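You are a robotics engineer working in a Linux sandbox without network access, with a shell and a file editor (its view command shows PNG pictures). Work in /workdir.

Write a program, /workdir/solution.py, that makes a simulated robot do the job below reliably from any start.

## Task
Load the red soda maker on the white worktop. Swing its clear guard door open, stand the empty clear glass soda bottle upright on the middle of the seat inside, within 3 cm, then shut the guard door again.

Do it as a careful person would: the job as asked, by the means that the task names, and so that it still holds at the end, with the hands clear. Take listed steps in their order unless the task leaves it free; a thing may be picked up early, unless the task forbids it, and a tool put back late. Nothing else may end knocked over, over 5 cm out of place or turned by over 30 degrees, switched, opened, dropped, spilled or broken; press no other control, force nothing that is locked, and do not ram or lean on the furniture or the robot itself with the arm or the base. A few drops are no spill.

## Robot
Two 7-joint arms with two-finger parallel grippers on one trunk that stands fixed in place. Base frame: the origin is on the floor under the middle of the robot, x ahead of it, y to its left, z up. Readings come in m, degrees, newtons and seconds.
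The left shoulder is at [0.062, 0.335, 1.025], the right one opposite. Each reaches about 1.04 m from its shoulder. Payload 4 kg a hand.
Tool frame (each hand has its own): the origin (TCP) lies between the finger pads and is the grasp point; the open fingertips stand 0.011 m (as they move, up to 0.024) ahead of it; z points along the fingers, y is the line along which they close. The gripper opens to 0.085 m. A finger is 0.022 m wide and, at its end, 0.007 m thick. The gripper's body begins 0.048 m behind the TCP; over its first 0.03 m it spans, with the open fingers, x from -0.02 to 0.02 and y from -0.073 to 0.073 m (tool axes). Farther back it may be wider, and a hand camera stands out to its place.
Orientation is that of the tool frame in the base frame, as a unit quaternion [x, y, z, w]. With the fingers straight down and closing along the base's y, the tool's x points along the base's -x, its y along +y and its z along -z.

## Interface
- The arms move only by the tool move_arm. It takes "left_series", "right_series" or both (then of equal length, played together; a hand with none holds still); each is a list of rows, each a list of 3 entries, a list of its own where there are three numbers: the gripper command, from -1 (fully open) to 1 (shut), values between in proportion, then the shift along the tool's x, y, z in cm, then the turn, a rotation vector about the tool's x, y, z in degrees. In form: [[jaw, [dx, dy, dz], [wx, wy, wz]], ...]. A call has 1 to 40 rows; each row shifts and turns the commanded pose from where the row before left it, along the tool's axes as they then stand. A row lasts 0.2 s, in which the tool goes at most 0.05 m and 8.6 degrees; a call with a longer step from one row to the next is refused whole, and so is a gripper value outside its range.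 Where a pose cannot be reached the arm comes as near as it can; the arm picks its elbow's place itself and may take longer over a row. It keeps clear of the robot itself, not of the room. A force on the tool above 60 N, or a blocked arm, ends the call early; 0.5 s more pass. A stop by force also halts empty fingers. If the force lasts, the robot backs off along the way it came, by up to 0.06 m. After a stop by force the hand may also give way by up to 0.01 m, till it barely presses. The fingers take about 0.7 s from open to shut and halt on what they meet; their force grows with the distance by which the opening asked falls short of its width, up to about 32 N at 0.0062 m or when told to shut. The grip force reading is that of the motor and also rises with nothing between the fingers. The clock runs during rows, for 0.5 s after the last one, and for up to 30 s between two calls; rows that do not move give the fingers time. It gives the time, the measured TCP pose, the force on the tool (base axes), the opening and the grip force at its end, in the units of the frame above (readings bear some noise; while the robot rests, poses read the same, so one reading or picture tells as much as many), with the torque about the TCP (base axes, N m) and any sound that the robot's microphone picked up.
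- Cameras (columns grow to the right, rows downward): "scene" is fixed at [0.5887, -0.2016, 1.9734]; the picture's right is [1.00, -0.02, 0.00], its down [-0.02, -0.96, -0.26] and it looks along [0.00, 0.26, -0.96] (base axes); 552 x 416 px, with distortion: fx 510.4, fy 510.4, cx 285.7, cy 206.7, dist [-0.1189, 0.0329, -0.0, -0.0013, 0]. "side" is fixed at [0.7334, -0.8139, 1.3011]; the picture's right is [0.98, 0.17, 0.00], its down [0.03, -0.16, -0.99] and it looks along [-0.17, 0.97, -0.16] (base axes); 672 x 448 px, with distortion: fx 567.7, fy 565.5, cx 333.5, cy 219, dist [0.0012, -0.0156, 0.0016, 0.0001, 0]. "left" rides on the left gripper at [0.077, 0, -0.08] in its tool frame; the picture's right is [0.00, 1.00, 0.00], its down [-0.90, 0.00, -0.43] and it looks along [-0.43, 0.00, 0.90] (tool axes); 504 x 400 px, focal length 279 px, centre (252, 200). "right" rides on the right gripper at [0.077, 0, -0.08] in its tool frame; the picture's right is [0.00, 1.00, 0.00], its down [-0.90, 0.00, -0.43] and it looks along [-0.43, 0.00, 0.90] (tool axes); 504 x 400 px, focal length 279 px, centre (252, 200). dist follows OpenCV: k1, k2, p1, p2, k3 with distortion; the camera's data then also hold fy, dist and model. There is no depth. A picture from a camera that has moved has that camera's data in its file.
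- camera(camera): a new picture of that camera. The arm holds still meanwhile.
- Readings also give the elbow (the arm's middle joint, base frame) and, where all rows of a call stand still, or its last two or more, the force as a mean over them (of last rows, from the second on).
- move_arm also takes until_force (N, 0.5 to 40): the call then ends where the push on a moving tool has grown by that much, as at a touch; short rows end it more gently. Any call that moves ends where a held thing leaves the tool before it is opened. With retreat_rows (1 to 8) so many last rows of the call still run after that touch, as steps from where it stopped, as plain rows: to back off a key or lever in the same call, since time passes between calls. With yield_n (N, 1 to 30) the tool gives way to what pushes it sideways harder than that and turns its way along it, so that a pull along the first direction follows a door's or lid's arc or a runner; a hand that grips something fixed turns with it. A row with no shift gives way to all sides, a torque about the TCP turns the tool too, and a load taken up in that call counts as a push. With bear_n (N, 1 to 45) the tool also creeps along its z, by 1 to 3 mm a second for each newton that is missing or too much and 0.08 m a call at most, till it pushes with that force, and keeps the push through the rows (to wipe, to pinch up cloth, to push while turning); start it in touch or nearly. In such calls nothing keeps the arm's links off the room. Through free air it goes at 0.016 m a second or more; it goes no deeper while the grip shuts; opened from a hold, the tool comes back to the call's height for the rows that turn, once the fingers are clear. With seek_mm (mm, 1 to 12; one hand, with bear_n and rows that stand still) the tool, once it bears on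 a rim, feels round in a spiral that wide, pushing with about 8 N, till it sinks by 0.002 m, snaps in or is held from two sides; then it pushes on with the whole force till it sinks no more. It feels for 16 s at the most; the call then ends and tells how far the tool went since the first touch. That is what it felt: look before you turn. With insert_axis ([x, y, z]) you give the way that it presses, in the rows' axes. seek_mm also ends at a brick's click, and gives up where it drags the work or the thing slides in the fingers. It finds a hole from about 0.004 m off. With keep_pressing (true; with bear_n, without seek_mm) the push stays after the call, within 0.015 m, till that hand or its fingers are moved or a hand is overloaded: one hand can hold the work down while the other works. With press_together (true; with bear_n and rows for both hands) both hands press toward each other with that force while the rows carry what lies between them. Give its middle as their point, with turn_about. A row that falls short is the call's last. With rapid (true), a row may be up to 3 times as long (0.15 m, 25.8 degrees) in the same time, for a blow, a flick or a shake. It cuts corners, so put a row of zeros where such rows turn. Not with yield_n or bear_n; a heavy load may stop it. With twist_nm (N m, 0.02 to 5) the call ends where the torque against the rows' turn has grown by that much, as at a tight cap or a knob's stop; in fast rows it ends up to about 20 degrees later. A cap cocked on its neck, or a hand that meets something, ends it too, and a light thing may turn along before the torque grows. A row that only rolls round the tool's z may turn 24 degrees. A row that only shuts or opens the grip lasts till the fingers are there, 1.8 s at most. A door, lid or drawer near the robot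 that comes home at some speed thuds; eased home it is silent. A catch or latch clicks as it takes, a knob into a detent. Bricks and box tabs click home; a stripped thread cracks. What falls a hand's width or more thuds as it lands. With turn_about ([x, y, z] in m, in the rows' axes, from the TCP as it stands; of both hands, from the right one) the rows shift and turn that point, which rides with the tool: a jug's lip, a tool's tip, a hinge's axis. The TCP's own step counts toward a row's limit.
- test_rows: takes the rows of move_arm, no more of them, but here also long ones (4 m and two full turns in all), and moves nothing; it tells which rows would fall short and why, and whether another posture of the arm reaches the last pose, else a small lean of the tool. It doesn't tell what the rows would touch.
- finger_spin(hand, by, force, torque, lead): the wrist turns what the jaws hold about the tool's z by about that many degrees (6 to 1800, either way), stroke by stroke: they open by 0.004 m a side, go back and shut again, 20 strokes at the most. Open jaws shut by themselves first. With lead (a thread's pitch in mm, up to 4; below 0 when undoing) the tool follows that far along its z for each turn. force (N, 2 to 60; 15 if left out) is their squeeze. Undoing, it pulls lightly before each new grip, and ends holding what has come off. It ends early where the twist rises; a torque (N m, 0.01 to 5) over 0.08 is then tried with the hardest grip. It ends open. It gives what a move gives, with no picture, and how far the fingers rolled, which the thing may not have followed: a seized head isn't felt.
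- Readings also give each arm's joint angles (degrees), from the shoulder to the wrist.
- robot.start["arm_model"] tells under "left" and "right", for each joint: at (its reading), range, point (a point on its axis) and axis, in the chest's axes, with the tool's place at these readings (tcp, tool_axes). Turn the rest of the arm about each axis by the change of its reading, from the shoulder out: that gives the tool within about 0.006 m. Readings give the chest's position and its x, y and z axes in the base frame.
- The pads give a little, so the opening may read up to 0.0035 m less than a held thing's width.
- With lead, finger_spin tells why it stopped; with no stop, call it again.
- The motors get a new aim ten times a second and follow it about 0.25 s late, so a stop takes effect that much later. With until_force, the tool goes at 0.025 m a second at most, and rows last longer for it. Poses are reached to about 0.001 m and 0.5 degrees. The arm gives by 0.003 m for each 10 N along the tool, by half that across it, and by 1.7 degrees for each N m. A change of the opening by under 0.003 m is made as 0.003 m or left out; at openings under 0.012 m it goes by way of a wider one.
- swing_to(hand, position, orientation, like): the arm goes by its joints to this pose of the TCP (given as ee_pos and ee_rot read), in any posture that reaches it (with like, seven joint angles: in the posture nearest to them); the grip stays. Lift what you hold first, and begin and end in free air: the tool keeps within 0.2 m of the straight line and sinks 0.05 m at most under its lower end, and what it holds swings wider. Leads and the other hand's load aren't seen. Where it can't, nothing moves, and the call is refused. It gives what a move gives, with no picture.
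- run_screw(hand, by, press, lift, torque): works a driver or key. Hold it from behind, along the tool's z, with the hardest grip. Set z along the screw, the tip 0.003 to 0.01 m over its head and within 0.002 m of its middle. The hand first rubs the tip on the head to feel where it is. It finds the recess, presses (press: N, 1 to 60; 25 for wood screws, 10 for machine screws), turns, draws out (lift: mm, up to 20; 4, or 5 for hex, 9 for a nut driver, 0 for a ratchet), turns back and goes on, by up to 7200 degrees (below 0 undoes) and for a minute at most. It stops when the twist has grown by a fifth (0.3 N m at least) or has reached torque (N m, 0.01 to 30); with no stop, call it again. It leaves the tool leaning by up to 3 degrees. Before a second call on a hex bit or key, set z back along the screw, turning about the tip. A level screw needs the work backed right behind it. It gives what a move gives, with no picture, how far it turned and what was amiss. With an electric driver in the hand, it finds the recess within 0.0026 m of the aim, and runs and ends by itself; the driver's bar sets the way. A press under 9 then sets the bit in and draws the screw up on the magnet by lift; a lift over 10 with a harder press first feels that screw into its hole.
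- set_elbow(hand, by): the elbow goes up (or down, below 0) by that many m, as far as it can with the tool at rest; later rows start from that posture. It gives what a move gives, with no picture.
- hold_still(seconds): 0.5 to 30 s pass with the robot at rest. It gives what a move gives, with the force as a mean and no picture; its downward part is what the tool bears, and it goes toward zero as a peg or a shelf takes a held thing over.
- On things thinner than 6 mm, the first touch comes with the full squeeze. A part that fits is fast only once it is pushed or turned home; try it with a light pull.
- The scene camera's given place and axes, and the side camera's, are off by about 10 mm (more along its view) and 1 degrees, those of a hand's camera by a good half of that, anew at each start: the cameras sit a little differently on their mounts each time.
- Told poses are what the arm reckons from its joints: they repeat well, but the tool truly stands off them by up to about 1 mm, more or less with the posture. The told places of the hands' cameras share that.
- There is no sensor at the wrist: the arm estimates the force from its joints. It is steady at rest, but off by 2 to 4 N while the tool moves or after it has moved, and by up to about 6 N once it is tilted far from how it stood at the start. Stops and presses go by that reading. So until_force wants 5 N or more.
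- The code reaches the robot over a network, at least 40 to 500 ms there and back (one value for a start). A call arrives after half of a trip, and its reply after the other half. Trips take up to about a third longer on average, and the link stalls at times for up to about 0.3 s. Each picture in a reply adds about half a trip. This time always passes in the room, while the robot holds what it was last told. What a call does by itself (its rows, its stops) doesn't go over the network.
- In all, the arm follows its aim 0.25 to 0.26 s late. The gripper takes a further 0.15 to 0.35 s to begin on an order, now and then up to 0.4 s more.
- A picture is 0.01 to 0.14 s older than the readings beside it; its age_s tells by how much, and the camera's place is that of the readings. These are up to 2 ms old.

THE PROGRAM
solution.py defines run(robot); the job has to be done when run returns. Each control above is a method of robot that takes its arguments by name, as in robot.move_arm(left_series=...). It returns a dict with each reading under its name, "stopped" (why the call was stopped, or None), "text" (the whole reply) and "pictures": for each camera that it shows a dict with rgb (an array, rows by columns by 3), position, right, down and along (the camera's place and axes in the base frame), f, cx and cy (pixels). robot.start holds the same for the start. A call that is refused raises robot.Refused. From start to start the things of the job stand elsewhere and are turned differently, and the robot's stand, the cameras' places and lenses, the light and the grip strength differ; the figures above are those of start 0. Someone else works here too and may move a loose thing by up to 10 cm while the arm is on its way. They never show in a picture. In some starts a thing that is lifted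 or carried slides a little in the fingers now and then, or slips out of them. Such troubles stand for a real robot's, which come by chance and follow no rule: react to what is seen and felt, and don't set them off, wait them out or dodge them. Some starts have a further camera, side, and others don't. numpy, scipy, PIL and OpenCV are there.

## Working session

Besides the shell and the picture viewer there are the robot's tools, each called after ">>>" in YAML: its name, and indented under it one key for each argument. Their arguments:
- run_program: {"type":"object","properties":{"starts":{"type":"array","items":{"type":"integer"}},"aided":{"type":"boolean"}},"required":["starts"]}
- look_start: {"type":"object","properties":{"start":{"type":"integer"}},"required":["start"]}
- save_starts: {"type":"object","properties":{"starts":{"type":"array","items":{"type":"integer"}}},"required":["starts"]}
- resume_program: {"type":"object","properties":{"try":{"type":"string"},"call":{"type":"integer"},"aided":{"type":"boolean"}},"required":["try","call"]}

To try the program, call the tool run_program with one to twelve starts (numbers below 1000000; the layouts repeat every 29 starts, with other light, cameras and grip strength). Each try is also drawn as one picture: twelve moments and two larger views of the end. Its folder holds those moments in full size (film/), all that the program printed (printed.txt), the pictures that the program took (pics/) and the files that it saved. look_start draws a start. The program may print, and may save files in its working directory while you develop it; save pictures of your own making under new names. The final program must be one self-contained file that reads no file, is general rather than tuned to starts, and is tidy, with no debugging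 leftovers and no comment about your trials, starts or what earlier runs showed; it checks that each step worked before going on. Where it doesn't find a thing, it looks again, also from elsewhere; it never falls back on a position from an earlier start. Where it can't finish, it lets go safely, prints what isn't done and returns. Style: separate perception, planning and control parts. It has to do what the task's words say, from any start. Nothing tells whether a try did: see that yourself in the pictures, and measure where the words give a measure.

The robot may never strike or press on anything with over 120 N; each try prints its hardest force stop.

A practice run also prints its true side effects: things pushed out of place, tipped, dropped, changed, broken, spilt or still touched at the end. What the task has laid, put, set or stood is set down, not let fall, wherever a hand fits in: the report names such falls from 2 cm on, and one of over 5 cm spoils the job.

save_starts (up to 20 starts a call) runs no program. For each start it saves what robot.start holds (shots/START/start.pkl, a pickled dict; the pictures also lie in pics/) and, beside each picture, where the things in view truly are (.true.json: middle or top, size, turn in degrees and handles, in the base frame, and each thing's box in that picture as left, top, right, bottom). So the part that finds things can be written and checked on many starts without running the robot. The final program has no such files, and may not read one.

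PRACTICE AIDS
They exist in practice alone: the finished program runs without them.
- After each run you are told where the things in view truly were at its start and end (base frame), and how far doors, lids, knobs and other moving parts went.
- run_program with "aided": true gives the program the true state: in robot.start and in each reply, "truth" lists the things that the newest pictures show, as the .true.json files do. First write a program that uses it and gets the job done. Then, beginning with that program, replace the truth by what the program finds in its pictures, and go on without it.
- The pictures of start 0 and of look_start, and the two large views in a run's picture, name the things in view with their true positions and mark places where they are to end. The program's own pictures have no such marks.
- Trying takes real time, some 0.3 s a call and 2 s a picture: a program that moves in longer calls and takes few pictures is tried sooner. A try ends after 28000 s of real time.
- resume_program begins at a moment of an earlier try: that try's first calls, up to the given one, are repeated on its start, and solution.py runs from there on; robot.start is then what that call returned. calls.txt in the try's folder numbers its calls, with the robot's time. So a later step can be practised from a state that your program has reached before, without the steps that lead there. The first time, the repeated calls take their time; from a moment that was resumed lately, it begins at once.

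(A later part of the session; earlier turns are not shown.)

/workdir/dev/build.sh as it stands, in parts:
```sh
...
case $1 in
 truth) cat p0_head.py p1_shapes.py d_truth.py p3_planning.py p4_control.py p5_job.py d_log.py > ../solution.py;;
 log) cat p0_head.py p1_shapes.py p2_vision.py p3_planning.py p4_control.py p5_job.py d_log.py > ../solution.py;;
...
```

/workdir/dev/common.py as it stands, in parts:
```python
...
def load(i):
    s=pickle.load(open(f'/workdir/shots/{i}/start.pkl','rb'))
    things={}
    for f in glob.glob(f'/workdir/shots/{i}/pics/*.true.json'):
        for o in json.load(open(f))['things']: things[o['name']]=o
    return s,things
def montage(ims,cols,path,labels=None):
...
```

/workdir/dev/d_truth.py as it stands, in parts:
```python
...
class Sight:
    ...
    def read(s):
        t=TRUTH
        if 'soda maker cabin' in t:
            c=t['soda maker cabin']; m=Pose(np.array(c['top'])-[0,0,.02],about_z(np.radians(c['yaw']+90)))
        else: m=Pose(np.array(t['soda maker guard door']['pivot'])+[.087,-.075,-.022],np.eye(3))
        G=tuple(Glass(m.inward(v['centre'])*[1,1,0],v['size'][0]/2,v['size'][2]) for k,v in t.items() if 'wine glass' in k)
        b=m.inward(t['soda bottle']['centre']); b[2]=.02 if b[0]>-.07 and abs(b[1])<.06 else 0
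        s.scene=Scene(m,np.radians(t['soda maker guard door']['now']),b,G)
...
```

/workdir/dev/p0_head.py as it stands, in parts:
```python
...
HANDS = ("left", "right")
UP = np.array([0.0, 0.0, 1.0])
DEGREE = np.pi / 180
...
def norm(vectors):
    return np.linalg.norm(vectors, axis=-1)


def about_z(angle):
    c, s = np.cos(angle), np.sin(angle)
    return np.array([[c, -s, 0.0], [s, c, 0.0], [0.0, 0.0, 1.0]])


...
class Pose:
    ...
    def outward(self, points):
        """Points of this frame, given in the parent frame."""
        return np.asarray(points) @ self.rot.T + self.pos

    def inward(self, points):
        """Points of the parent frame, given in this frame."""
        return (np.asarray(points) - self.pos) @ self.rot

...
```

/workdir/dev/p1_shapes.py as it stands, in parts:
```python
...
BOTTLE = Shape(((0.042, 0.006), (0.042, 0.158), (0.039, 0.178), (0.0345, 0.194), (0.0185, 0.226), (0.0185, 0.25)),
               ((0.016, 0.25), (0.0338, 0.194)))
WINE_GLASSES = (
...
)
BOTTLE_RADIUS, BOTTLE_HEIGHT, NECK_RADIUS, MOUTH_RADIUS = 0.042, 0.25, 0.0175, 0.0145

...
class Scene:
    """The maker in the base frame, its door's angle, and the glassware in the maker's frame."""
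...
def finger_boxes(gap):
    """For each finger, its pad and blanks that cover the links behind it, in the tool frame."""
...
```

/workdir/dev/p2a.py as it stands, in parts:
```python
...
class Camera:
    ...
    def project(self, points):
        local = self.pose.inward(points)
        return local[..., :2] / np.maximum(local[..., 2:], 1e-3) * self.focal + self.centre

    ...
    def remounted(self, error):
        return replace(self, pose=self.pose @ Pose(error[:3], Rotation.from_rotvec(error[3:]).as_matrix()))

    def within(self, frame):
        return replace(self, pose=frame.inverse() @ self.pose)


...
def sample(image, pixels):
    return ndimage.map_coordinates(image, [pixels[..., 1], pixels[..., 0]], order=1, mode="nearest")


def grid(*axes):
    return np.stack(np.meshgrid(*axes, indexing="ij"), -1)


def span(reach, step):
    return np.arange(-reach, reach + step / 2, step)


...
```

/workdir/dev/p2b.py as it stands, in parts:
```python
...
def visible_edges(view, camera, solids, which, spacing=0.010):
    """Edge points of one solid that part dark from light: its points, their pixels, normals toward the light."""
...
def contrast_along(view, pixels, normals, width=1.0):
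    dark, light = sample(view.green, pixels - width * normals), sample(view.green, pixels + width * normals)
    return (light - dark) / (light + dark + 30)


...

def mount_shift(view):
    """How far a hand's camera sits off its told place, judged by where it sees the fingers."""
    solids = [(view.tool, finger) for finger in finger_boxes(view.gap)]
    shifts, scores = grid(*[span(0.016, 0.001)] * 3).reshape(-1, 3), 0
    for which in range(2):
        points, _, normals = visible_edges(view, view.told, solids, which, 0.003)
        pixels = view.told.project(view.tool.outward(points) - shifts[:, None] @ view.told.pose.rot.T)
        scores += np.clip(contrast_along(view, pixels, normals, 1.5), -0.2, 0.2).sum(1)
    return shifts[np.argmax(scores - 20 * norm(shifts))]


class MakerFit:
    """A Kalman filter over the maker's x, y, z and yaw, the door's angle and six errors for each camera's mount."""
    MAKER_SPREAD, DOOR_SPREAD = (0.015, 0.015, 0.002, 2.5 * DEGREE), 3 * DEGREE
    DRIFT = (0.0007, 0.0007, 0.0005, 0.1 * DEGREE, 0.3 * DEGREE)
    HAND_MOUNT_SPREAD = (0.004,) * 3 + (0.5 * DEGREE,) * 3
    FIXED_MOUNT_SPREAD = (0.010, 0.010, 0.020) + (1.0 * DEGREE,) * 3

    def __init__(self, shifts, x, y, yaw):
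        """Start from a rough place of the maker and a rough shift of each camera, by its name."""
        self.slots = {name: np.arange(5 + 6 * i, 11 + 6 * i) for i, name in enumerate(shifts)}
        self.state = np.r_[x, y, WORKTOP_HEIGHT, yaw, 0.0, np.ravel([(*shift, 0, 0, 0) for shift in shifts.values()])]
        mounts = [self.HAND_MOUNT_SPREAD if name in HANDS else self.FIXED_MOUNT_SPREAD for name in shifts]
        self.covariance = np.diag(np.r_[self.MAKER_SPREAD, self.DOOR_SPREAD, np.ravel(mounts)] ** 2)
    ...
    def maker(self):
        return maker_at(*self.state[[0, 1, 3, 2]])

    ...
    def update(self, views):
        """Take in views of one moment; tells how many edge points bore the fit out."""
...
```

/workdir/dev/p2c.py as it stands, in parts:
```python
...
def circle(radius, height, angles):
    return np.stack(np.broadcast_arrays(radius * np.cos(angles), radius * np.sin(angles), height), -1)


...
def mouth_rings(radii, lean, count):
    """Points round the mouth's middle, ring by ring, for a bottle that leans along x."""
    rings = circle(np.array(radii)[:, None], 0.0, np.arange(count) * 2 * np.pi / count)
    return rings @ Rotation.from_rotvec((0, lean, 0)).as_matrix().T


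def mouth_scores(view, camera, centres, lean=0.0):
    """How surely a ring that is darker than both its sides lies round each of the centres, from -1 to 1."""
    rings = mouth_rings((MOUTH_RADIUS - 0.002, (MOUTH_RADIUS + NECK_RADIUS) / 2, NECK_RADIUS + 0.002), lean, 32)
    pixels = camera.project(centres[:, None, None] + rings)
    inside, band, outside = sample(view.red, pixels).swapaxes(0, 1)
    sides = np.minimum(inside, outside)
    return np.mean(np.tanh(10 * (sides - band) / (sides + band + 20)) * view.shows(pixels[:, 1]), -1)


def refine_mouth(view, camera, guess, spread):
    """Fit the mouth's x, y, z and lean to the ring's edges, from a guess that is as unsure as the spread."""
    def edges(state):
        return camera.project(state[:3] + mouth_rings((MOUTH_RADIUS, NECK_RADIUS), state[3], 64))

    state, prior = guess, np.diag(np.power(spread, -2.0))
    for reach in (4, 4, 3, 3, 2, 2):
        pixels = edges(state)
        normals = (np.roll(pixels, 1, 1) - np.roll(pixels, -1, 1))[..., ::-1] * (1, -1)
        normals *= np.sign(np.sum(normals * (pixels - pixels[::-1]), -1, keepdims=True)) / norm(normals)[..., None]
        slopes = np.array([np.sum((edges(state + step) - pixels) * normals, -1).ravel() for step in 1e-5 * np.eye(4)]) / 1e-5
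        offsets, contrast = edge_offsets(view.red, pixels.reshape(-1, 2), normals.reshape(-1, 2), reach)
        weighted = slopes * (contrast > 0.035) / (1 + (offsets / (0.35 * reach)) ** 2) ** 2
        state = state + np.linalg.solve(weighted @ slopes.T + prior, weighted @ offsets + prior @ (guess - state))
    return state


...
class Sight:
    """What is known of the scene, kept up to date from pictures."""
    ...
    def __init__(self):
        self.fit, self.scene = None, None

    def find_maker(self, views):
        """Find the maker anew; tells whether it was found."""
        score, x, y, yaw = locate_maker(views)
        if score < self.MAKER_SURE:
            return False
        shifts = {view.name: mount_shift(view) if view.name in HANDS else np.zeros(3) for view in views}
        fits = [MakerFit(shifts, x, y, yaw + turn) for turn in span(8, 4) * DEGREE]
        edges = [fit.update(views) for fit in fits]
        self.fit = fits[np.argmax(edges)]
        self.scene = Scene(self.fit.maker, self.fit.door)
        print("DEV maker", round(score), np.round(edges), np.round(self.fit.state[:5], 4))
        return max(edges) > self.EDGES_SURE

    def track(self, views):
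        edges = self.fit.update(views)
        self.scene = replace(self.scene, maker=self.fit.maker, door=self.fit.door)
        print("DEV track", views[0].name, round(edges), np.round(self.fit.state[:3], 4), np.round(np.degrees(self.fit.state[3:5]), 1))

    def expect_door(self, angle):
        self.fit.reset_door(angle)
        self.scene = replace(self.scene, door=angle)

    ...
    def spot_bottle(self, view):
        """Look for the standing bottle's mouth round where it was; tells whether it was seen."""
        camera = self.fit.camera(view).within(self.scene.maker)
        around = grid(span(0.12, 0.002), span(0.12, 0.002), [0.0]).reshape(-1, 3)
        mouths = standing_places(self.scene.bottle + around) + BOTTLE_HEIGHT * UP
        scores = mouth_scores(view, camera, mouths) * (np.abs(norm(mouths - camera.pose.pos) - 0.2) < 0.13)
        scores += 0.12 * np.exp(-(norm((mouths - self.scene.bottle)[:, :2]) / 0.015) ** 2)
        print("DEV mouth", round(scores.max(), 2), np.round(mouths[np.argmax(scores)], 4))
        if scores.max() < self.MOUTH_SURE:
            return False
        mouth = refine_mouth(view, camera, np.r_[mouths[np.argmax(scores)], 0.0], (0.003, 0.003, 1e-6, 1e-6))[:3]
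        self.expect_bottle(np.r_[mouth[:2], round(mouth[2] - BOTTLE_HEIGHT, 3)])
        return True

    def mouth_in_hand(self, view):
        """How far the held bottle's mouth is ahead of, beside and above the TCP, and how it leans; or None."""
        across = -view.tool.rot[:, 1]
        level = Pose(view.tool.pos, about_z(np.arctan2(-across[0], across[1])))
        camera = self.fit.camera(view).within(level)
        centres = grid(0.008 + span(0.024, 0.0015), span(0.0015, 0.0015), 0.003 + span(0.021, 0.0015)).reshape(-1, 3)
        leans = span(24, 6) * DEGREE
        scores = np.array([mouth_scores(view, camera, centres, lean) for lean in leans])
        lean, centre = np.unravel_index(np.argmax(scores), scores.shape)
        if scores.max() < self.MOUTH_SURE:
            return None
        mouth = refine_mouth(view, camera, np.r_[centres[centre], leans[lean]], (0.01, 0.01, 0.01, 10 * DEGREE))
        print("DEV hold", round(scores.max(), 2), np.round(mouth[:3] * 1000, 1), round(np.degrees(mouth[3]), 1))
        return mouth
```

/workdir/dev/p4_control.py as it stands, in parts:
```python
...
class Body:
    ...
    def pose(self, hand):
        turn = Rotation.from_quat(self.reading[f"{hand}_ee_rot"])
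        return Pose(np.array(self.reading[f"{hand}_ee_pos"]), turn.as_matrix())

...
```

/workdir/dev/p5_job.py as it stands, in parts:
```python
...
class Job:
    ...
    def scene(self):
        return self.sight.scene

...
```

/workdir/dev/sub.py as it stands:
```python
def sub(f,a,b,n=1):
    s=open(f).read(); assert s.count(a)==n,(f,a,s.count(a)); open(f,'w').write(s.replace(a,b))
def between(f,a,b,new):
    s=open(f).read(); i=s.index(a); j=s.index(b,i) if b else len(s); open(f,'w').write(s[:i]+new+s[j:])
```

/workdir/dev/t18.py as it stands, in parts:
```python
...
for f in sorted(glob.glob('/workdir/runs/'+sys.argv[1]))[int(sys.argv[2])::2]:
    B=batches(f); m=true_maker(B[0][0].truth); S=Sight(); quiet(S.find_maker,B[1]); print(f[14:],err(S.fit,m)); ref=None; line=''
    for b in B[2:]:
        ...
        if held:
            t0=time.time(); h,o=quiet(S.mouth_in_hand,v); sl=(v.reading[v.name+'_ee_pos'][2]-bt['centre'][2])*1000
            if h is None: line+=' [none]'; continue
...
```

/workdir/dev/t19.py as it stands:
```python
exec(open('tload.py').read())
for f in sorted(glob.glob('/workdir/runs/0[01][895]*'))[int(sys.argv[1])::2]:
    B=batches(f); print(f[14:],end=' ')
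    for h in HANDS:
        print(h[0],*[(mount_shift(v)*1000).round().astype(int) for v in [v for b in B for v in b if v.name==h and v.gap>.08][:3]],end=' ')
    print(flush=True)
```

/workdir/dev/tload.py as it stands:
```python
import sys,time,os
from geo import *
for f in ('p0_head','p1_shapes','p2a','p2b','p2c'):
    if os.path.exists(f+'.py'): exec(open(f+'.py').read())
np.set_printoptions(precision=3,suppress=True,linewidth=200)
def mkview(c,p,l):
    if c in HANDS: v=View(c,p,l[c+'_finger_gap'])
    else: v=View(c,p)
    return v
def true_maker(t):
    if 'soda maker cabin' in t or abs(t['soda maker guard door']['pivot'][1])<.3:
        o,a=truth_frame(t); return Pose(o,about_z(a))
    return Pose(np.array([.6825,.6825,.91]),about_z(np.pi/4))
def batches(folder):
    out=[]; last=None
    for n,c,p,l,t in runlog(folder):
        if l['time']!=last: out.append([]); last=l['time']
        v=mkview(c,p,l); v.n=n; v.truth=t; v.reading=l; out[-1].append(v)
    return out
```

```bash
cd /workdir/dev; sed -i "s#0\[01\]\[895\]\*#0[01][895]_start*#; s#for f in sorted(glob.glob(\(.*\)))\[#for f in [g for g in sorted(glob.glob(\1)) if os.path.exists(g+'/log.pkl')][#" t19.py; export OMP_NUM_THREADS=1 OPENBLAS_NUM_THREADS=1; python t19.py 1; (python t18.py '00[89]*' 0 > /tmp/a0 & python t18.py '00[89]*' 1 > /tmp/a1; wait); cat /tmp/a0 /tmp/a1 | sed 's/ [lr]([^)]*)//g; s/ D[^ ]*//g' | grep -v '^    '
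```

```text
008_start3 l [-2  1 -7] [-2  2 -8] [-2  2 -8] r [-7 -2 16] [-7 -2 16] [ 1 -9 -6] 
009_start34 l [ 2  2 -9] [  3   2 -10] [  2   2 -11] r [2 0 5] [2 0 4] [2 0 4] 
009_start38 l [-1  5 -1] [0 5 0] [-1  5 -2] r [ 5  4 10] [ 5  4 10] [ 5  4 10] 
009_start45 l [-2  4 -9] [ -1   4 -10] [-1  4 -9] r [-1  2  0] [-1  2  1] [-1  2  1] 
009_start48 l [-4  7  5] [-4  8  5] [-4  7  4] r [ 1  1 -4] [ 1  1 -3] [ 1  1 -3] 
009_start54 l [4 3 4] [4 3 5] [4 3 4] r [5 1 2] [5 1 2] [5 1 2] 
015_start61 l [-2  6 -4] [-2  6 -5] [-2  6 -4] r [2 3 4] [2 2 4] [2 2 4] 
015_start65 l [ 0  2 -6] [ 0  2 -6] [ 0  2 -6] r [ 5  4 -5] [ 5  4 -7] [ 5  4 -4] 
015_start68 l [ 0 -1 -2] [ 0 -1 -2] [-1 -2 -3] r [0 4 0] [0 4 0] [0 4 1] 
015_start75 l [ 3 -4  9] [ 3 -4  9] [ 3 -4  9] r [-3  4 -5] [-2  4 -5] [-3  4 -5] 
015_start80 l [-1  5  7] [-1  5  7] [-1  5  7] r [0 0 7] [0 0 7] [ 0 -1  6] 
015_start83 l [ 7 -2 -4] [ 7 -2 -5] [ 7 -2 -4] r [ 3 -3 -3] [ 3 -3 -3] [ 3 -3 -2] 
008_start0 [-3.9 -2.3 -0.9  0.1]
  0]B0.6[-1  0]B0.88[-1  0] [0.86 [16.4 -0.1  5.3] -0.1] [0/-0 t-1/0] [0/0 t-1/1] [0/0 t-1/1] [0/0 t-1/0] [0/-0 t-0/1] [0/0 t-0/0]B0.48[-1 -2]
009_start28 [-1.4 -0.3 -0.2 -0.1]
  1]B0.8[0 0]B1.02[0 0] [0.85 [16.7  0.5  4.8] 0.0] [13/11 t4/6] [14/10 t4/5] [-6/7 t-2/17] [none] [none] [none]
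009_start35 [-3.3 -2.8 -0.2 -0.4]
 -2]B1.09[-2 -2]B0.93[-1 -2] [0.9 [17.3 -0.5  5.2] 0.8] [3/1 t-1/1] [3/1 t-1/0] [2/1 t-0/0] [2/0 t-0/1] [2/0 t-0/0] [2/0 t-0/0]B0.43[-6  1]
009_start41 [-0.3 -2.   0.3  0.1]
  1]B0.62[-1  1]B0.73[-1  2] [0.8 [16.2  0.1  5.5] 0.6] [-10/6 t-19/13] [14/12 t-7/5] [-0/13 t-25/1] [-4/12 t-28/2] [-4/11 t-20/5] [-6/6 t-27/5]B0.1X
009_start46 [2.4 2.5 0.5 0.2]
B0.94[ 1 -1]B0.89[ 0 -2]B1.0[ 0 -2] [0.87 [14.3 -0.1  6.9] 0.8] [-5/2 t6/0] [1/2 t1/0]B0.48[-1 -2]B0.32[-1 -3] 0]B1.09[0 0]B0.94[ 0 -1] [0.89 [17.1  0.2  6.3] -0.1] [14/11 t1/5] [14/12 t1/3] [-9/7 t12/18] [none] [none]
009_start51 [ 2.6 -3.8  1.2 -0.1]
B0.75[-1 -3]B1.11[-2 -2]B1.04[-2 -2] [0.85 [16.9  0.4  5.7] -0.2] [-5/-0 t4/1] [-5/0 t4/0]B0.65[-5 -2]B0.46[-4 -2]  0]B0.58[-2  0]B0.65[-2  0] [0.9 [16.   0.5  6.7] -0.2] [-0/0 t-1/0] [0/-0 t-0/1] [-0/-0 t-1/1] [0/0 t-1/0] [0/-0 t-1/0] [0/0 t-1/0]B0.65[-3  0]
008_start3 [ 3.2 -0.   0.7  0.2]
B1.01[ 0 -2]B0.92[ 0 -2]B1.11[ 0 -2] [0.9 [15.8 -0.4  6.4] -0.1] [-0/-1 t0/1] [-0/0 t-0/0]B0.86[-2 -2]B0.81[-2 -2] 0 -1]B0.92[ 0 -1]B0.78[ 0 -1] [0.84 [14.3 -0.2  7.2] 0.9] [3/0 t-1/0] [0/-0 t1/0] [0/0 t1/0] [0/-1 t1/0] [4/0 t-3/0] [4/0 t-4/0]B0.49[-1 -1]
009_start34 [ 1.7 -0.7  0.5  0.3]
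 1]B1.03[-1  1]B1.04[-1  1] [1.0 [16.6 -0.1  7.7] -0.0] [1/-1 t-1/1] [0/0 t-1/0] [0/1 t-1/1] [1/-1 t-1/1] [0/1 t-0/1] [0/0 t-1/1]B0.77[1 0]
009_start38 [-2.8 -3.1  0.9 -0.1]
  0]B0.76[-4  0]B0.45[-3  0] [0.78 [16.   0.4  6.4] 0.1] [0/1 t-1/0] [0/0 t-0/0] [0/-1 t-1/0] [0/-1 t-0/0] [0/-0 t-0/0] [0/0 t-0/0]B0.2X
009_start45 [ 1.9 -1.7  0.6 -0.2]
B0.57[0 2]  0]B0.64[-2  0]B0.87[-1  0] [0.89 [16.   0.2  5.8] -0.1] [-0/0 t0/0] [8/8 t0/0] [9/7 t-1/1] [9/8 t-1/0] [10/8 t-1/0] [-10/7 t12/0]B0.62[0 0]
009_start48 [ 5.8 -0.3  0.5  0.4]
 0]B0.86[0 0]B0.81[0 0] [0.92 [15.8  0.3  5.5] 0.3] [0/-1 t0/0] [-0/-1 t-1/0] [-0/-0 t0/0] [-0/-0 t-0/0] [-0/-0 t-0/0] [-0/0 t-0/0]B0.67[0 0]
009_start54 [ 3.7 -0.7  1.   0. ]
 0 -4]B1.11[ 0 -4]B0.98[ 0 -4] [0.75 [15.   0.3  9. ] 2.6] [3/1 t-2/1] [3/0 t-2/0] [3/-0 t-2/0] [2/-1 t-3/0] [2/0 t-3/0] [2/-1 t-3/0]B0.75[ 0 -5]
```

```bash
cd /workdir/dev; python - <<'EOF'
from sub import *
between('p2b.py','def mount_shift(view):','class MakerFit:','''def mount_shift(views):
    """How far a hand's camera sits off its told place, judged by where it sees the open fingers."""
    shifts = grid(span(0.015, 0.001), span(0.015, 0.001), span(0.027, 0.0015)).reshape(-1, 3)
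    scores = -norm(shifts * (20, 20, 10))
    for view, which in product(views, range(2)):
        solids = [(view.tool, finger) for finger in finger_boxes(view.gap)]
        points, _, normals = visible_edges(view, view.told, solids, which, 0.003)
        pixels = view.told.project(view.tool.outward(points) - shifts[:, None] @ view.told.pose.rot.T)
        scores += np.clip(contrast_along(view, pixels, normals, 1.5), -0.2, 0.2).sum(1)
    return shifts[np.argmax(scores)]


''')
sub('p2b.py','HAND_MOUNT_SPREAD = (0.004,) * 3 + (0.5 * DEGREE,) * 3','HAND_MOUNT_SPREAD = (0.003,) * 3 + (0.55 * DEGREE,) * 3')
sub('p2c.py','''        shifts = {view.name: mount_shift(view) if view.name in HANDS else np.zeros(3) for view in views}
''','''        self.seen += views
        shifts = {view.name: np.zeros(3) for view in views}
        shifts.update({hand: mount_shift([view for view in self.seen if view.name == hand]) for hand in HANDS})
''')
sub('p2c.py','self.fit, self.scene = None, None','self.fit, self.scene, self.seen = None, None, []')
EOF
cat > mkholds.py <<'EOF'
exec(open('tload.py').read())
import io,contextlib,pickle
out=[]
for f in [g for g in sorted(glob.glob('/workdir/runs/0[01][0-489]_*')) if os.path.exists(g+'/log.pkl')][int(sys.argv[1])::2]:
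    B=batches(f); S=Sight()
    try:
      with contextlib.redirect_stdout(io.StringIO()):
        S.find_maker(B[0]); S.find_maker(B[1]); seq=None
        for b in B[2:]:
            V=[v for v in b if v.tool is not None and v.tool.pos[2]<1.38]
            if not V: continue
            v=V[0]; bt=v.truth['soda bottle']
            if .028<v.gap<.039 and v.reading[v.name+'_gripper_force']>5:
                if seq is None: seq=[]; out.append((f[14:],seq))
                seq.append((v.n,v.name,v.gap,v.reading[v.name+'_ee_pos'][2]-bt['centre'][2],bt['tilt'],S.fit.state[S.fit.slots[v.name]].copy(),np.array(bt['centre'])))
            else:
                seq=None; d=v.truth['soda maker guard door']['now']
                if abs(np.degrees(S.scene.door)-d)>20: S.expect_door(np.radians(d))
                S.track([v])
    except Exception as e: print(f,e)
    print(f[14:],*[(S.fit.state[S.fit.slots[h]]*[1e3,1e3,1e3,57,57,57]).round(1) for h in HANDS],flush=True)
pickle.dump(out,open(f'holds{sys.argv[1]}.pkl','wb'))
EOF
export OMP_NUM_THREADS=1 OPENBLAS_NUM_THREADS=1; (python mkholds.py 0 > /tmp/a0 & python mkholds.py 1 > /tmp/a1; wait); cat /tmp/a0 /tmp/a1
cat > t20.py <<'EOF'
exec(open('tload.py').read())
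import pickle,io,contextlib
H=pickle.load(open('holds0.pkl','rb'))+pickle.load(open('holds1.pkl','rb'))
class F:
    def camera(s,v): return v.told.remounted(s.m)
ims=[];lab=[];cache_={}
for f,seq in H:
    if f not in cache_: cache_={f:{(v.n,v.name):v for b in batches('/workdir/runs/'+f) for v in b}}
    S=Sight(); S.fit=F(); ref=None; line=f[4:]
    for n,name,gap,sl,tilt,m,c in seq:
        v=cache_[f][n,name]; S.fit.m=m
        if tilt>25: break
        with contextlib.redirect_stdout(io.StringIO()) as o: h=S.mouth_in_hand(v)
        if h is None: line+=' none'; bad=True
        elif ref is None: ref=h; s0=sl; line+=f' [{(h[:3]*1000).round(1)} {np.degrees(h[3]):.1f}]'; bad=False
        else:
            line+=f' {(ref[2]-h[2])*1000:.0f}/{(sl-s0)*1000:.0f},x{(h[0]-ref[0])*1000:.0f},t{np.degrees(h[3]-ref[3]):.0f}/{tilt}'; bad=abs(ref[2]-h[2]-sl+s0)>.003
        if bad:
            im=cv2.resize((255*(v.rgb[130:330,152:352]/255)**.7).astype(np.uint8),None,fx=2,fy=2,interpolation=cv2.INTER_CUBIC)
            if h is not None:
                a=-v.tool.rot[:,1]; cam=S.fit.camera(v).within(Pose(v.tool.pos,about_z(np.arctan2(-a[0],a[1]))))
                for p in cam.project(h[:3]+mouth_rings((MOUTH_RADIUS,NECK_RADIUS),h[3],40)).reshape(-1,2): cv2.circle(im,tuple(((p-(152,130))*2+.5).round().astype(int).tolist()),1,(0,255,0),-1)
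            ims.append(im); lab.append(f'{f[9:]} {n}')
    print(line)
montage(ims[:20],5,'../view/a.png',lab[:20])
EOF
python t20.py
```

```text
008_start0 [-4.7  3.3  3.4  0.4 -0.4  0.1] [-0.8  4.4 -2.4  0.6  0.6 -0.3]
009_start28 [ 7.1  3.9  1.1 -0.1 -0.   0.3] [ 0.6 -0.   6.3  0.5 -0.1  0.3]
009_start35 [-3.6 -0.6 -2.6 -0.2 -0.  -0. ] [ 1.  -3.4 -6.3  0.4  0.4  0.5]
009_start41 [ -3.4   7.4 -13.6  -0.1  -0.7  -0.2] [ 1.3  1.7 -2.8 -0.5 -0.4  0.6]
009_start46 [-1.1 -2.3  1.5  0.1 -0.1  0.3] [-1.7  2.6 -0.9 -0.5 -0.1  0.6]
009_start51 [-1.5  1.6 -2.9 -0.1 -0.2 -0.2] [ 6.9 -1.  -2.1 -0.6 -0.3  0.1]
008_start3 [-2.8  0.5 -8.1 -0.4  0.4  0.2] [-6.8 -2.1 17.2  0.1 -0.1 -0.1]
009_start34 [  3.3   1.8 -10.6  -0.1  -0.3   0. ] [ 2.2 -0.7  3.8 -0.3  0.1 -0.1]
009_start38 [ 0.3  4.5 -0.8 -0.1 -0.5 -0.3] [ 4.9  3.2 10.4 -0.4 -0.1  0.3]
009_start45 [ -2.4   3.7 -10.1  -0.2   0.4  -0.2] [-0.6  2.   0.5 -0.1 -0.1  0.5]
009_start48 [-4.7  6.5  4.6 -0.1  0.3  0.2] [ 2.2  1.3 -3.5 -0.  -0.5  0.1]
009_start54 [ 2.6  3.1  4.1 -0.1  0.3 -0.4] [ 4.5  0.   2.5 -0.5 -0.  -0.3]
start0 [[16.4 -0.1  5.3] -0.1] 0/-0,x0,t-1/0 0/0,x0,t-1/1 0/0,x-0,t-1/1 0/0,x0,t-1/0 0/-0,x-0,t-0/1 0/0,x0,t-0/0
start28 [[16.7  0.5  4.8] 0.0] 13/11,x-0,t4/6 14/10,x-0,t4/5 -6/7,x-10,t-2/17 none none none
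start35 [[17.4 -0.5  5.1] 0.8] 3/1,x1,t-1/1 3/1,x1,t-1/0 2/1,x-0,t-0/0 2/0,x0,t-0/1 2/0,x-0,t-0/0 2/0,x0,t-0/0
start41 [[16.2  0.1  5.5] 0.7] -7/6,x-30,t-26/13 14/12,x-28,t-7/5 0/13,x-32,t-25/1 -7/12,x-33,t-14/2 -5/11,x-32,t-20/5 -5/6,x-31,t-28/5
start46 [[14.3 -0.1  6.9] 0.8] -5/2,x-7,t6/0 1/2,x-2,t1/0
start46 [[17.1  0.2  6.3] -0.1] 16/11,x5,t-1/5 14/12,x2,t1/3 -9/7,x-33,t12/18 none none
start46 [[ 4.5  0.7 10. ] -5.5] 2/0,x1,t2/4 -6/1,x-5,t10/4 -6/1,x-5,t10/4 -7/6,x-20,t-18/3 8/7,x2,t3/2 8/7,x2,t3/2
start51 [[16.9  0.4  5.7] -0.2] -5/-0,x-4,t4/1 -5/0,x-4,t4/0
start51 [[16.   0.5  6.7] -0.2] -0/0,x-0,t-1/0 0/-0,x-0,t-0/1 -0/-0,x-0,t-1/1 -0/0,x-0,t-1/0 0/-0,x-0,t-1/0 0/0,x0,t-1/0
start3 [[15.8 -0.4  6.4] -0.1] -0/-1,x-0,t0/1 -0/0,x-0,t-0/0
start3 [[14.3 -0.3  7.2] 0.9] 3/0,x2,t-1/0 0/-0,x-0,t1/0 0/0,x-0,t1/0 0/-1,x-0,t1/0 4/0,x3,t-3/0 4/0,x3,t-4/0
start34 [[16.7 -0.2  7.6] -0.0] 1/-1,x0,t-1/1 0/0,x0,t-1/0 0/1,x0,t-1/1 1/-1,x0,t-1/1 1/1,x0,t-1/1 0/0,x0,t-1/1
start38 [[16.   0.4  6.4] 0.1] 0/1,x0,t-0/0 0/0,x0,t-0/0 0/-1,x0,t-1/0 0/-1,x0,t-0/0 0/-0,x0,t-0/0 0/0,x0,t-0/0
start45 [[16.   0.2  5.8] -0.1] -0/0,x-0,t0/0 8/8,x-1,t0/0 10/7,x1,t-2/1 9/8,x0,t-1/0 10/8,x1,t-1/0 -10/7,x-16,t12/0
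start48 [[15.8  0.4  5.5] 0.3] 0/-1,x-0,t0/0 -0/-1,x-0,t-0/0 -0/-0,x-1,t0/0 -0/-0,x-0,t0/0 -0/-0,x-0,t-0/0 -0/0,x-0,t-0/0
start54 [[15.1  0.3  8.9] 2.5] 3/1,x2,t-2/1 2/0,x2,t-2/0 2/-0,x2,t-2/0 2/-1,x2,t-2/0 2/0,x2,t-2/0 2/-1,x2,t-2/0
```

View /workdir/view/a.png

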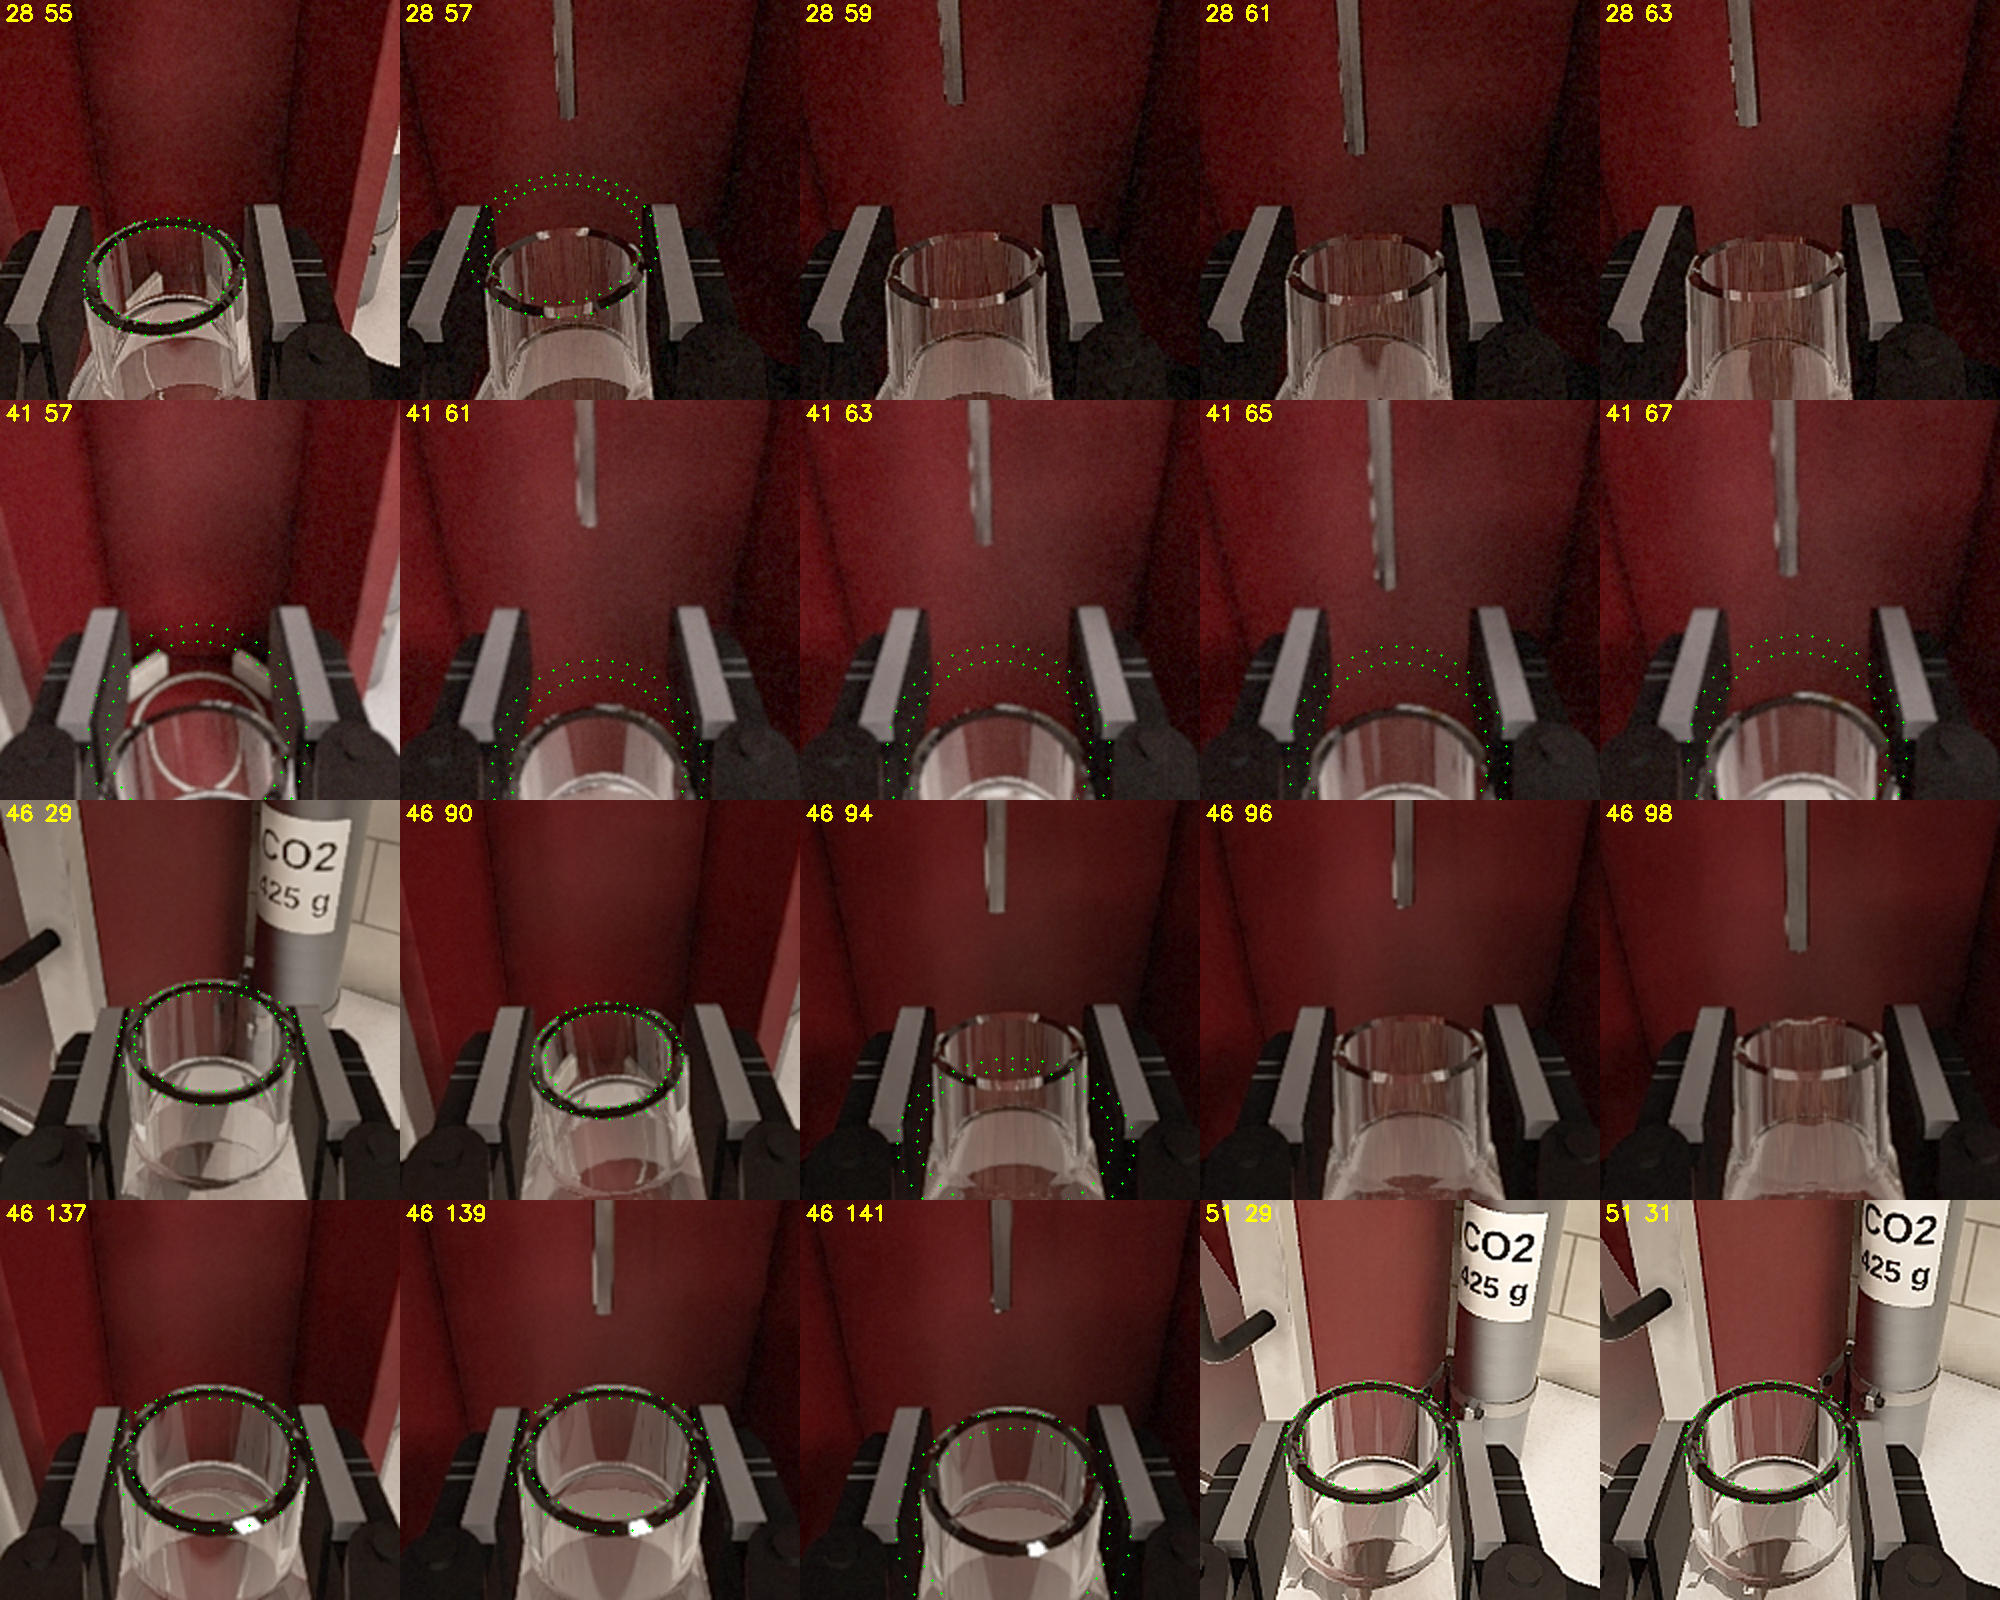

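```bash
cd /workdir/dev; cat > t21.py <<'EOF'
exec(open('tload.py').read())
import pickle
H=pickle.load(open('holds0.pkl','rb'))+pickle.load(open('holds1.pkl','rb'))
R=[]
for f,seq in H:
    n,name,gap,sl,tilt,m,c=seq[0]
    if tilt>1: continue
    V=[v for b in batches('/workdir/runs/'+f) for v in b if v.name==name and n-7<v.n<n]
    for v in V[-2:]:
        cam=v.told.remounted(m); top=np.array(v.truth['soda bottle']['centre'])+.125*UP
        st=refine_mouth(v,cam,np.r_[top,0],(.004,.004,1e-6,1e-6))
        rr=np.arange(.011,.021,.0001); P=cam.project(st[:3]+mouth_rings(rr,0,64)); I=sample(v.red,P)
        row=[]
        for sel in (np.r_[60:64,0:5],np.r_[28:37],np.r_[12:21,44:53]):
            g=np.gradient(np.log(I[:,sel]+20).mean(1)); row+=[rr[g.argmin()],rr[g.argmax()]]
        R.append(row); print(f[4:],v.n,(st[:3]-top)[:2]*1000,np.array(row)*1000)
print(np.median(R,0)*1000)
EOF
python t21.py
```

```text
start0 49 [-0.668 -0.101] [13.9 15.8 15.1 16.6 14.8 16.8]
start0 53 [-0.69  -0.034] [14.  15.8 15.  16.8 14.9 17.2]
start28 47 [0.021 0.568] [13.8 15.1 15.2 16.8 14.  15.8]
start28 49 [-0.179 -0.228] [13.1 15.3 14.8 16.9 13.5 15.7]
start35 61 [-0.048 -1.91 ] [14.3 16.2 14.4 16.2 13.2 17.1]
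start35 64 [ 0.18  -0.579] [13.  16.1 13.8 16.  17.  18.7]
start41 49 [-1.28   0.967] [14.2 15.6 15.1 16.3 14.5 16.1]
start41 53 [-0.961  0.692] [13.5 14.7 15.4 17.  14.1 15.9]
start46 21 [ 0.622 -0.767] [14.9 16.2 14.5 15.9 14.5 16.4]
start46 25 [ 0.692 -0.584] [14.8 16.2 14.1 16.2 14.6 16.7]
start46 82 [ 0.358 -0.386] [14.5 15.9 15.  16.5 14.5 16.4]
start46 86 [ 0.842 -0.463] [14.9 16.3 14.9 16.5 14.1 16.9]
start51 21 [-0.775 -0.926] [13.8 16.  14.9 17.  14.4 16.7]
start51 25 [-0.789 -0.983] [13.9 15.5 14.7 17.2 14.3 17. ]
start51 82 [-1.436 -0.415] [14.1 15.9 15.  17.1 14.5 16.8]
start51 86 [-1.187  0.151] [13.8 16.  14.7 17.2 14.6 17.2]
start3 21 [-0.145 -1.078] [14.5 15.9 14.4 16.4 14.5 16.7]
start3 25 [-0.027 -0.946] [14.7 16.4 14.1 16.6 14.3 17.2]
start3 83 [ 0.12  -0.763] [14.8 16.  14.8 16.5 14.7 16.5]
start3 87 [ 0.089 -0.593] [14.7 16.1 14.7 16.9 14.2 16.3]
start34 49 [-0.101  0.844] [15.1 16.3 14.8 16.4 14.6 16.6]
start34 53 [-0.266  0.942] [15.  16.1 14.9 17.  14.5 16.9]
start38 49 [-1.176 -0.247] [13.7 15.5 15.  17.  14.2 16.5]
start38 53 [-0.928 -0.169] [13.7 15.5 15.  17.2 14.2 16.7]
start45 52 [-1.29  -0.415] [13.8 15.9 14.9 17.  13.8 17.1]
start45 55 [-1.18  -0.318] [14.  15.9 14.7 17.  14.7 17.3]
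start48 45 [ 0.386 -0.029] [14.5 16.  14.8 16.2 14.6 16.2]
start48 48 [0.474 0.245] [14.5 15.9 14.8 16.6 14.  16.7]
start54 49 [ 0.818 -3.047] [14.8 16.2 14.5 16.2 14.1 17. ]
start54 53 [ 0.171 -1.074] [15.8 17.2 12.6 15.5 16.7 14.4]
[14.25 15.95 14.8  16.6  14.5  16.7 ]
```

```bash
cd /workdir/dev; python - <<'EOF'
from sub import *
sub('p1_shapes.py','BOTTLE_RADIUS, BOTTLE_HEIGHT, NECK_RADIUS, MOUTH_RADIUS = 0.042, 0.25, 0.0175, 0.0145','BOTTLE_RADIUS, BOTTLE_HEIGHT, NECK_RADIUS = 0.042, 0.25, 0.0175\nLIP_RADII = (0.0145, 0.0165)')
sub('p1_shapes.py','((0.016, 0.25), (0.0338, 0.194))','((0.0156, 0.25), (0.0338, 0.194))')
sub('p2c.py','mouth_rings((MOUTH_RADIUS - 0.002, (MOUTH_RADIUS + NECK_RADIUS) / 2, NECK_RADIUS + 0.002), lean, 32)','mouth_rings(np.mean(LIP_RADII) + span(0.003, 0.003), lean, 32)')
sub('p2c.py','mouth_rings((MOUTH_RADIUS, NECK_RADIUS), state[3], 64)','mouth_rings(LIP_RADII, state[3], 64)')
sub('p2c.py','for reach in (4, 4, 3, 3, 2, 2):','for reach in (3, 3, 2, 2):')
sub('p2c.py','span(0.12, 0.002), span(0.12, 0.002)','span(0.12, 0.0015), span(0.12, 0.0015)')
between('p2c.py','    def mouth_in_hand(self, view):',None,'''    def mouth_in_hand(self, view, at_first=None):
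        """How far the held bottle's mouth is ahead of, beside and above the TCP, and how it leans; or None.

        With nothing known at first, the bottle still stands; later it may have slid down and swung about the pads.
        """
        across = -view.tool.rot[:, 1]
        level = Pose(view.tool.pos, about_z(np.arctan2(-across[0], across[1])))
        camera = self.fit.camera(view).within(level)
        if at_first is None:
            height = level.inward(self.scene.maker.outward(self.scene.bottle))[2] + BOTTLE_HEIGHT
            choices, spread = (0.012 + span(0.015, 0.0007), span(0.003, 0.001), [height], [0.0]), (2e-3, 2e-3, 1e-6, 1e-6)
        else:
            x, y, z, _ = at_first
            choices = (x + span(0.0015, 0.0015), [y], z - np.arange(-0.004, 0.026, 0.0005), span(12, 1.5) * DEGREE)
            spread = (0.0004, 0.001, 0.003, 3 * DEGREE)
        states = grid(*choices).reshape(-1, len(choices[3]), 4)
        scores = np.transpose([mouth_scores(view, camera, states[:, i, :3], lean) for i, lean in enumerate(choices[3])])
        if scores.max() < self.MOUTH_SURE:
            return None
        mouth = refine_mouth(view, camera, states.reshape(-1, 4)[np.argmax(scores)], spread)
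        print("DEV hold", round(scores.max(), 2), np.round(mouth[:3] * 1000, 1), round(np.degrees(mouth[3]), 1))
        return mouth
''')
sub('t20.py','h=S.mouth_in_hand(v)','S.scene=Scene(Pose(np.array([0,0,.91]),np.eye(3)),0,c*[1,1,0]+[0,0,.02*(c[2]>1.045)]); h=S.mouth_in_hand(v,ref)')
sub('t20.py',"line+=f' {(ref[2]-h[2])","line+=f' ({o.getvalue().split()[2]}){(ref[2]-h[2])")
sub('t20.py','(MOUTH_RADIUS,NECK_RADIUS)','LIP_RADII')
EOF
python t20.py;  export OMP_NUM_THREADS=1 OPENBLAS_NUM_THREADS=1; sed -i 's/S.mouth_in_hand,v)/S.mouth_in_hand,v,ref)/; s/S=Sight(); quiet/S=Sight(); quiet(S.find_maker,B[0]); quiet/' t18.py; (python t18.py '00[89]*' 0 > /tmp/a0 & python t18.py '00[89]*' 1 > /tmp/a1; wait); cat /tmp/a0 /tmp/a1 | grep -o 'start[0-9]*\|B[0-9.]*\(X\|\[[^]]*\]\)' | tr '\n' ' ' | sed 's/start/\nstart/g'
```

```text
start0 [[12.6 -0.6  9. ] 0.0] (0.7)2/-0,x2,t-1/0 (0.69)2/0,x2,t-2/1 (0.64)2/0,x2,t-2/1 (0.64)2/0,x2,t-2/0 (0.64)2/-0,x2,t-1/1 (0.64)1/0,x0,t-0/0
start28 [[11.3 -0.3  9.6] 0.0] (0.46)14/11,x2,t6/6 (0.47)15/10,x2,t5/5 none none none none
start35 [[12.3 -0.1 10. ] 0.0] (0.63)-0/1,x-1,t3/1 (0.67)0/1,x-1,t3/0 (0.69)-0/1,x-1,t3/0 (0.68)-0/0,x-1,t4/1 (0.65)-0/0,x-1,t4/0 (0.66)-0/0,x-1,t3/0
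start41 [[12.6  0.   9. ] 0.0] none none none none none none
start46 [[12.6 -0.4  8.6] -0.0] (0.58)3/2,x0,t1/0 (0.57)2/2,x-1,t0/0
start46 [[14.6  0.5  8.6] -0.0] (0.47)13/11,x2,t0/5 (0.56)13/12,x2,t1/3 none none none
start46 none none none none [[ 5.  -0.1  4.1] -0.0] (0.6)2/0,x1,t-6/2 (0.59)2/0,x1,t-6/2
start51 [[14.2 -0.1  8.8] 0.0] (0.71)-1/-0,x-2,t1/1 (0.75)-1/0,x-1,t3/0
start51 [[13.3 -0.2  9.8] 0.0] (0.82)-1/0,x-1,t2/0 (0.86)-1/-0,x-1,t2/1 (0.73)0/-0,x-0,t1/1 (0.74)-1/0,x-1,t1/0 (0.71)-1/-0,x-1,t1/0 (0.72)-1/0,x-1,t3/0
start3 [[13.6 -0.6  8.9] 0.0] (0.87)1/-1,x0,t-2/1 (0.85)2/0,x1,t-4/0
start3 [[13.6 -0.2  8.3] 0.0] (0.68)2/0,x1,t-3/0 (0.68)2/-0,x1,t-4/0 (0.65)3/0,x1,t-4/0 (0.62)2/-1,x1,t-4/0 (0.62)3/0,x1,t-4/0 (0.62)3/0,x1,t-4/0
start34 [[15.7 -0.3  8.9] -0.0] (0.72)2/-1,x1,t-2/1 (0.73)-1/0,x-1,t1/0 (0.76)2/1,x1,t-4/1 (0.74)2/-1,x1,t-4/1 (0.73)2/1,x1,t-2/1 (0.75)2/0,x1,t-4/1
start38 [[12.7  0.2  9.2] 0.0] (0.75)-1/1,x-1,t2/0 (0.76)-1/0,x-1,t2/0 (0.79)-1/-1,x-1,t2/0 (0.8)-1/-1,x-1,t2/0 (0.79)-2/-0,x-1,t3/0 (0.78)-2/0,x-1,t3/0
start45 [[12.6  0.6  9. ] 0.0] (0.69)-1/0,x-1,t1/0 (0.81)11/8,x1,t-3/0 (0.63)10/7,x1,t-4/1 (0.59)10/8,x1,t-3/0 (0.65)10/8,x1,t-3/0 (0.56)9/7,x1,t-2/0
start48 [[12.5 -0.   8.8] 0.0] (0.71)2/-1,x2,t1/0 (0.74)-1/-1,x-1,t1/0 (0.72)-1/-0,x-1,t3/0 (0.71)-1/-0,x-1,t3/0 (0.7)-1/-0,x-1,t2/0 (0.7)-1/0,x-1,t2/0
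start54 [[14.5  0.   9.3] -0.0] (0.8)-1/1,x-1,t3/1 (0.82)-1/0,x-1,t3/0 (0.82)2/-0,x2,t-0/0 (0.82)2/-1,x2,t-0/0 (0.8)2/0,x2,t-0/0 (0.81)2/-1,x2,t-0/0

start0 B0.89[-1 -1] B0.93[-1 -1] B1.01[-1 -1] B0.57[-1 -1] 
start28 B0.8[-2  0] B0.76[0 0] B1.05[0 0] 
start35 B1.07[-2 -2] B1.02[-2 -2] B1.06[-3 -3] B0.82[-5  0] 
start41 B0.79[-1  1] B0.86[-1  1] B0.98[-1  1] B0.09X 
start46 B1.1[ 1 -1] B1.05[ 1 -1] B1.12[ 1 -2] B0.51[-1 -2] B0.51[-1 -2] B1.11[0 0] B1.12[ 0 -1] B1.12[ 0 -1] 
start51 B1.11[-1 -3] B1.11[-2 -2] B1.04[-2 -3] B0.68[-4 -2] B0.71[-3 -3] B1.1[-3 -1] B1.11[-3 -1] B0.85[-3 -1] B0.97[-3 -1] 
start3 B1.09[ 0 -2] B0.99[ 0 -1] B1.06[ 0 -1] B1.02[-2 -2] B0.92[-2 -2] B1.07[-1 -1] B1.1[-1 -1] B1.12[-1 -1] B0.62[-1 -1] 
start34 B1.12[0 1] B1.12[-1  1] B1.12[-1  1] B0.73[0 0] 
start38 B1.11[-3 -1] B1.12[-3 -1] B0.99[-3 -2] B0.61[-6  0] 
start45 B0.55[0 1] B0.86[-2 -1] B0.77[-2 -1] B1.03[-2 -1] B0.63[-1  0] 
start48 B1.11[0 0] B1.08[0 0] B0.94[0 0] B0.9[0 0] 
start54 B1.11[ 0 -5] B1.11[ 0 -4] B0.96[ 0 -4] B0.81[ 0 -4] 
```

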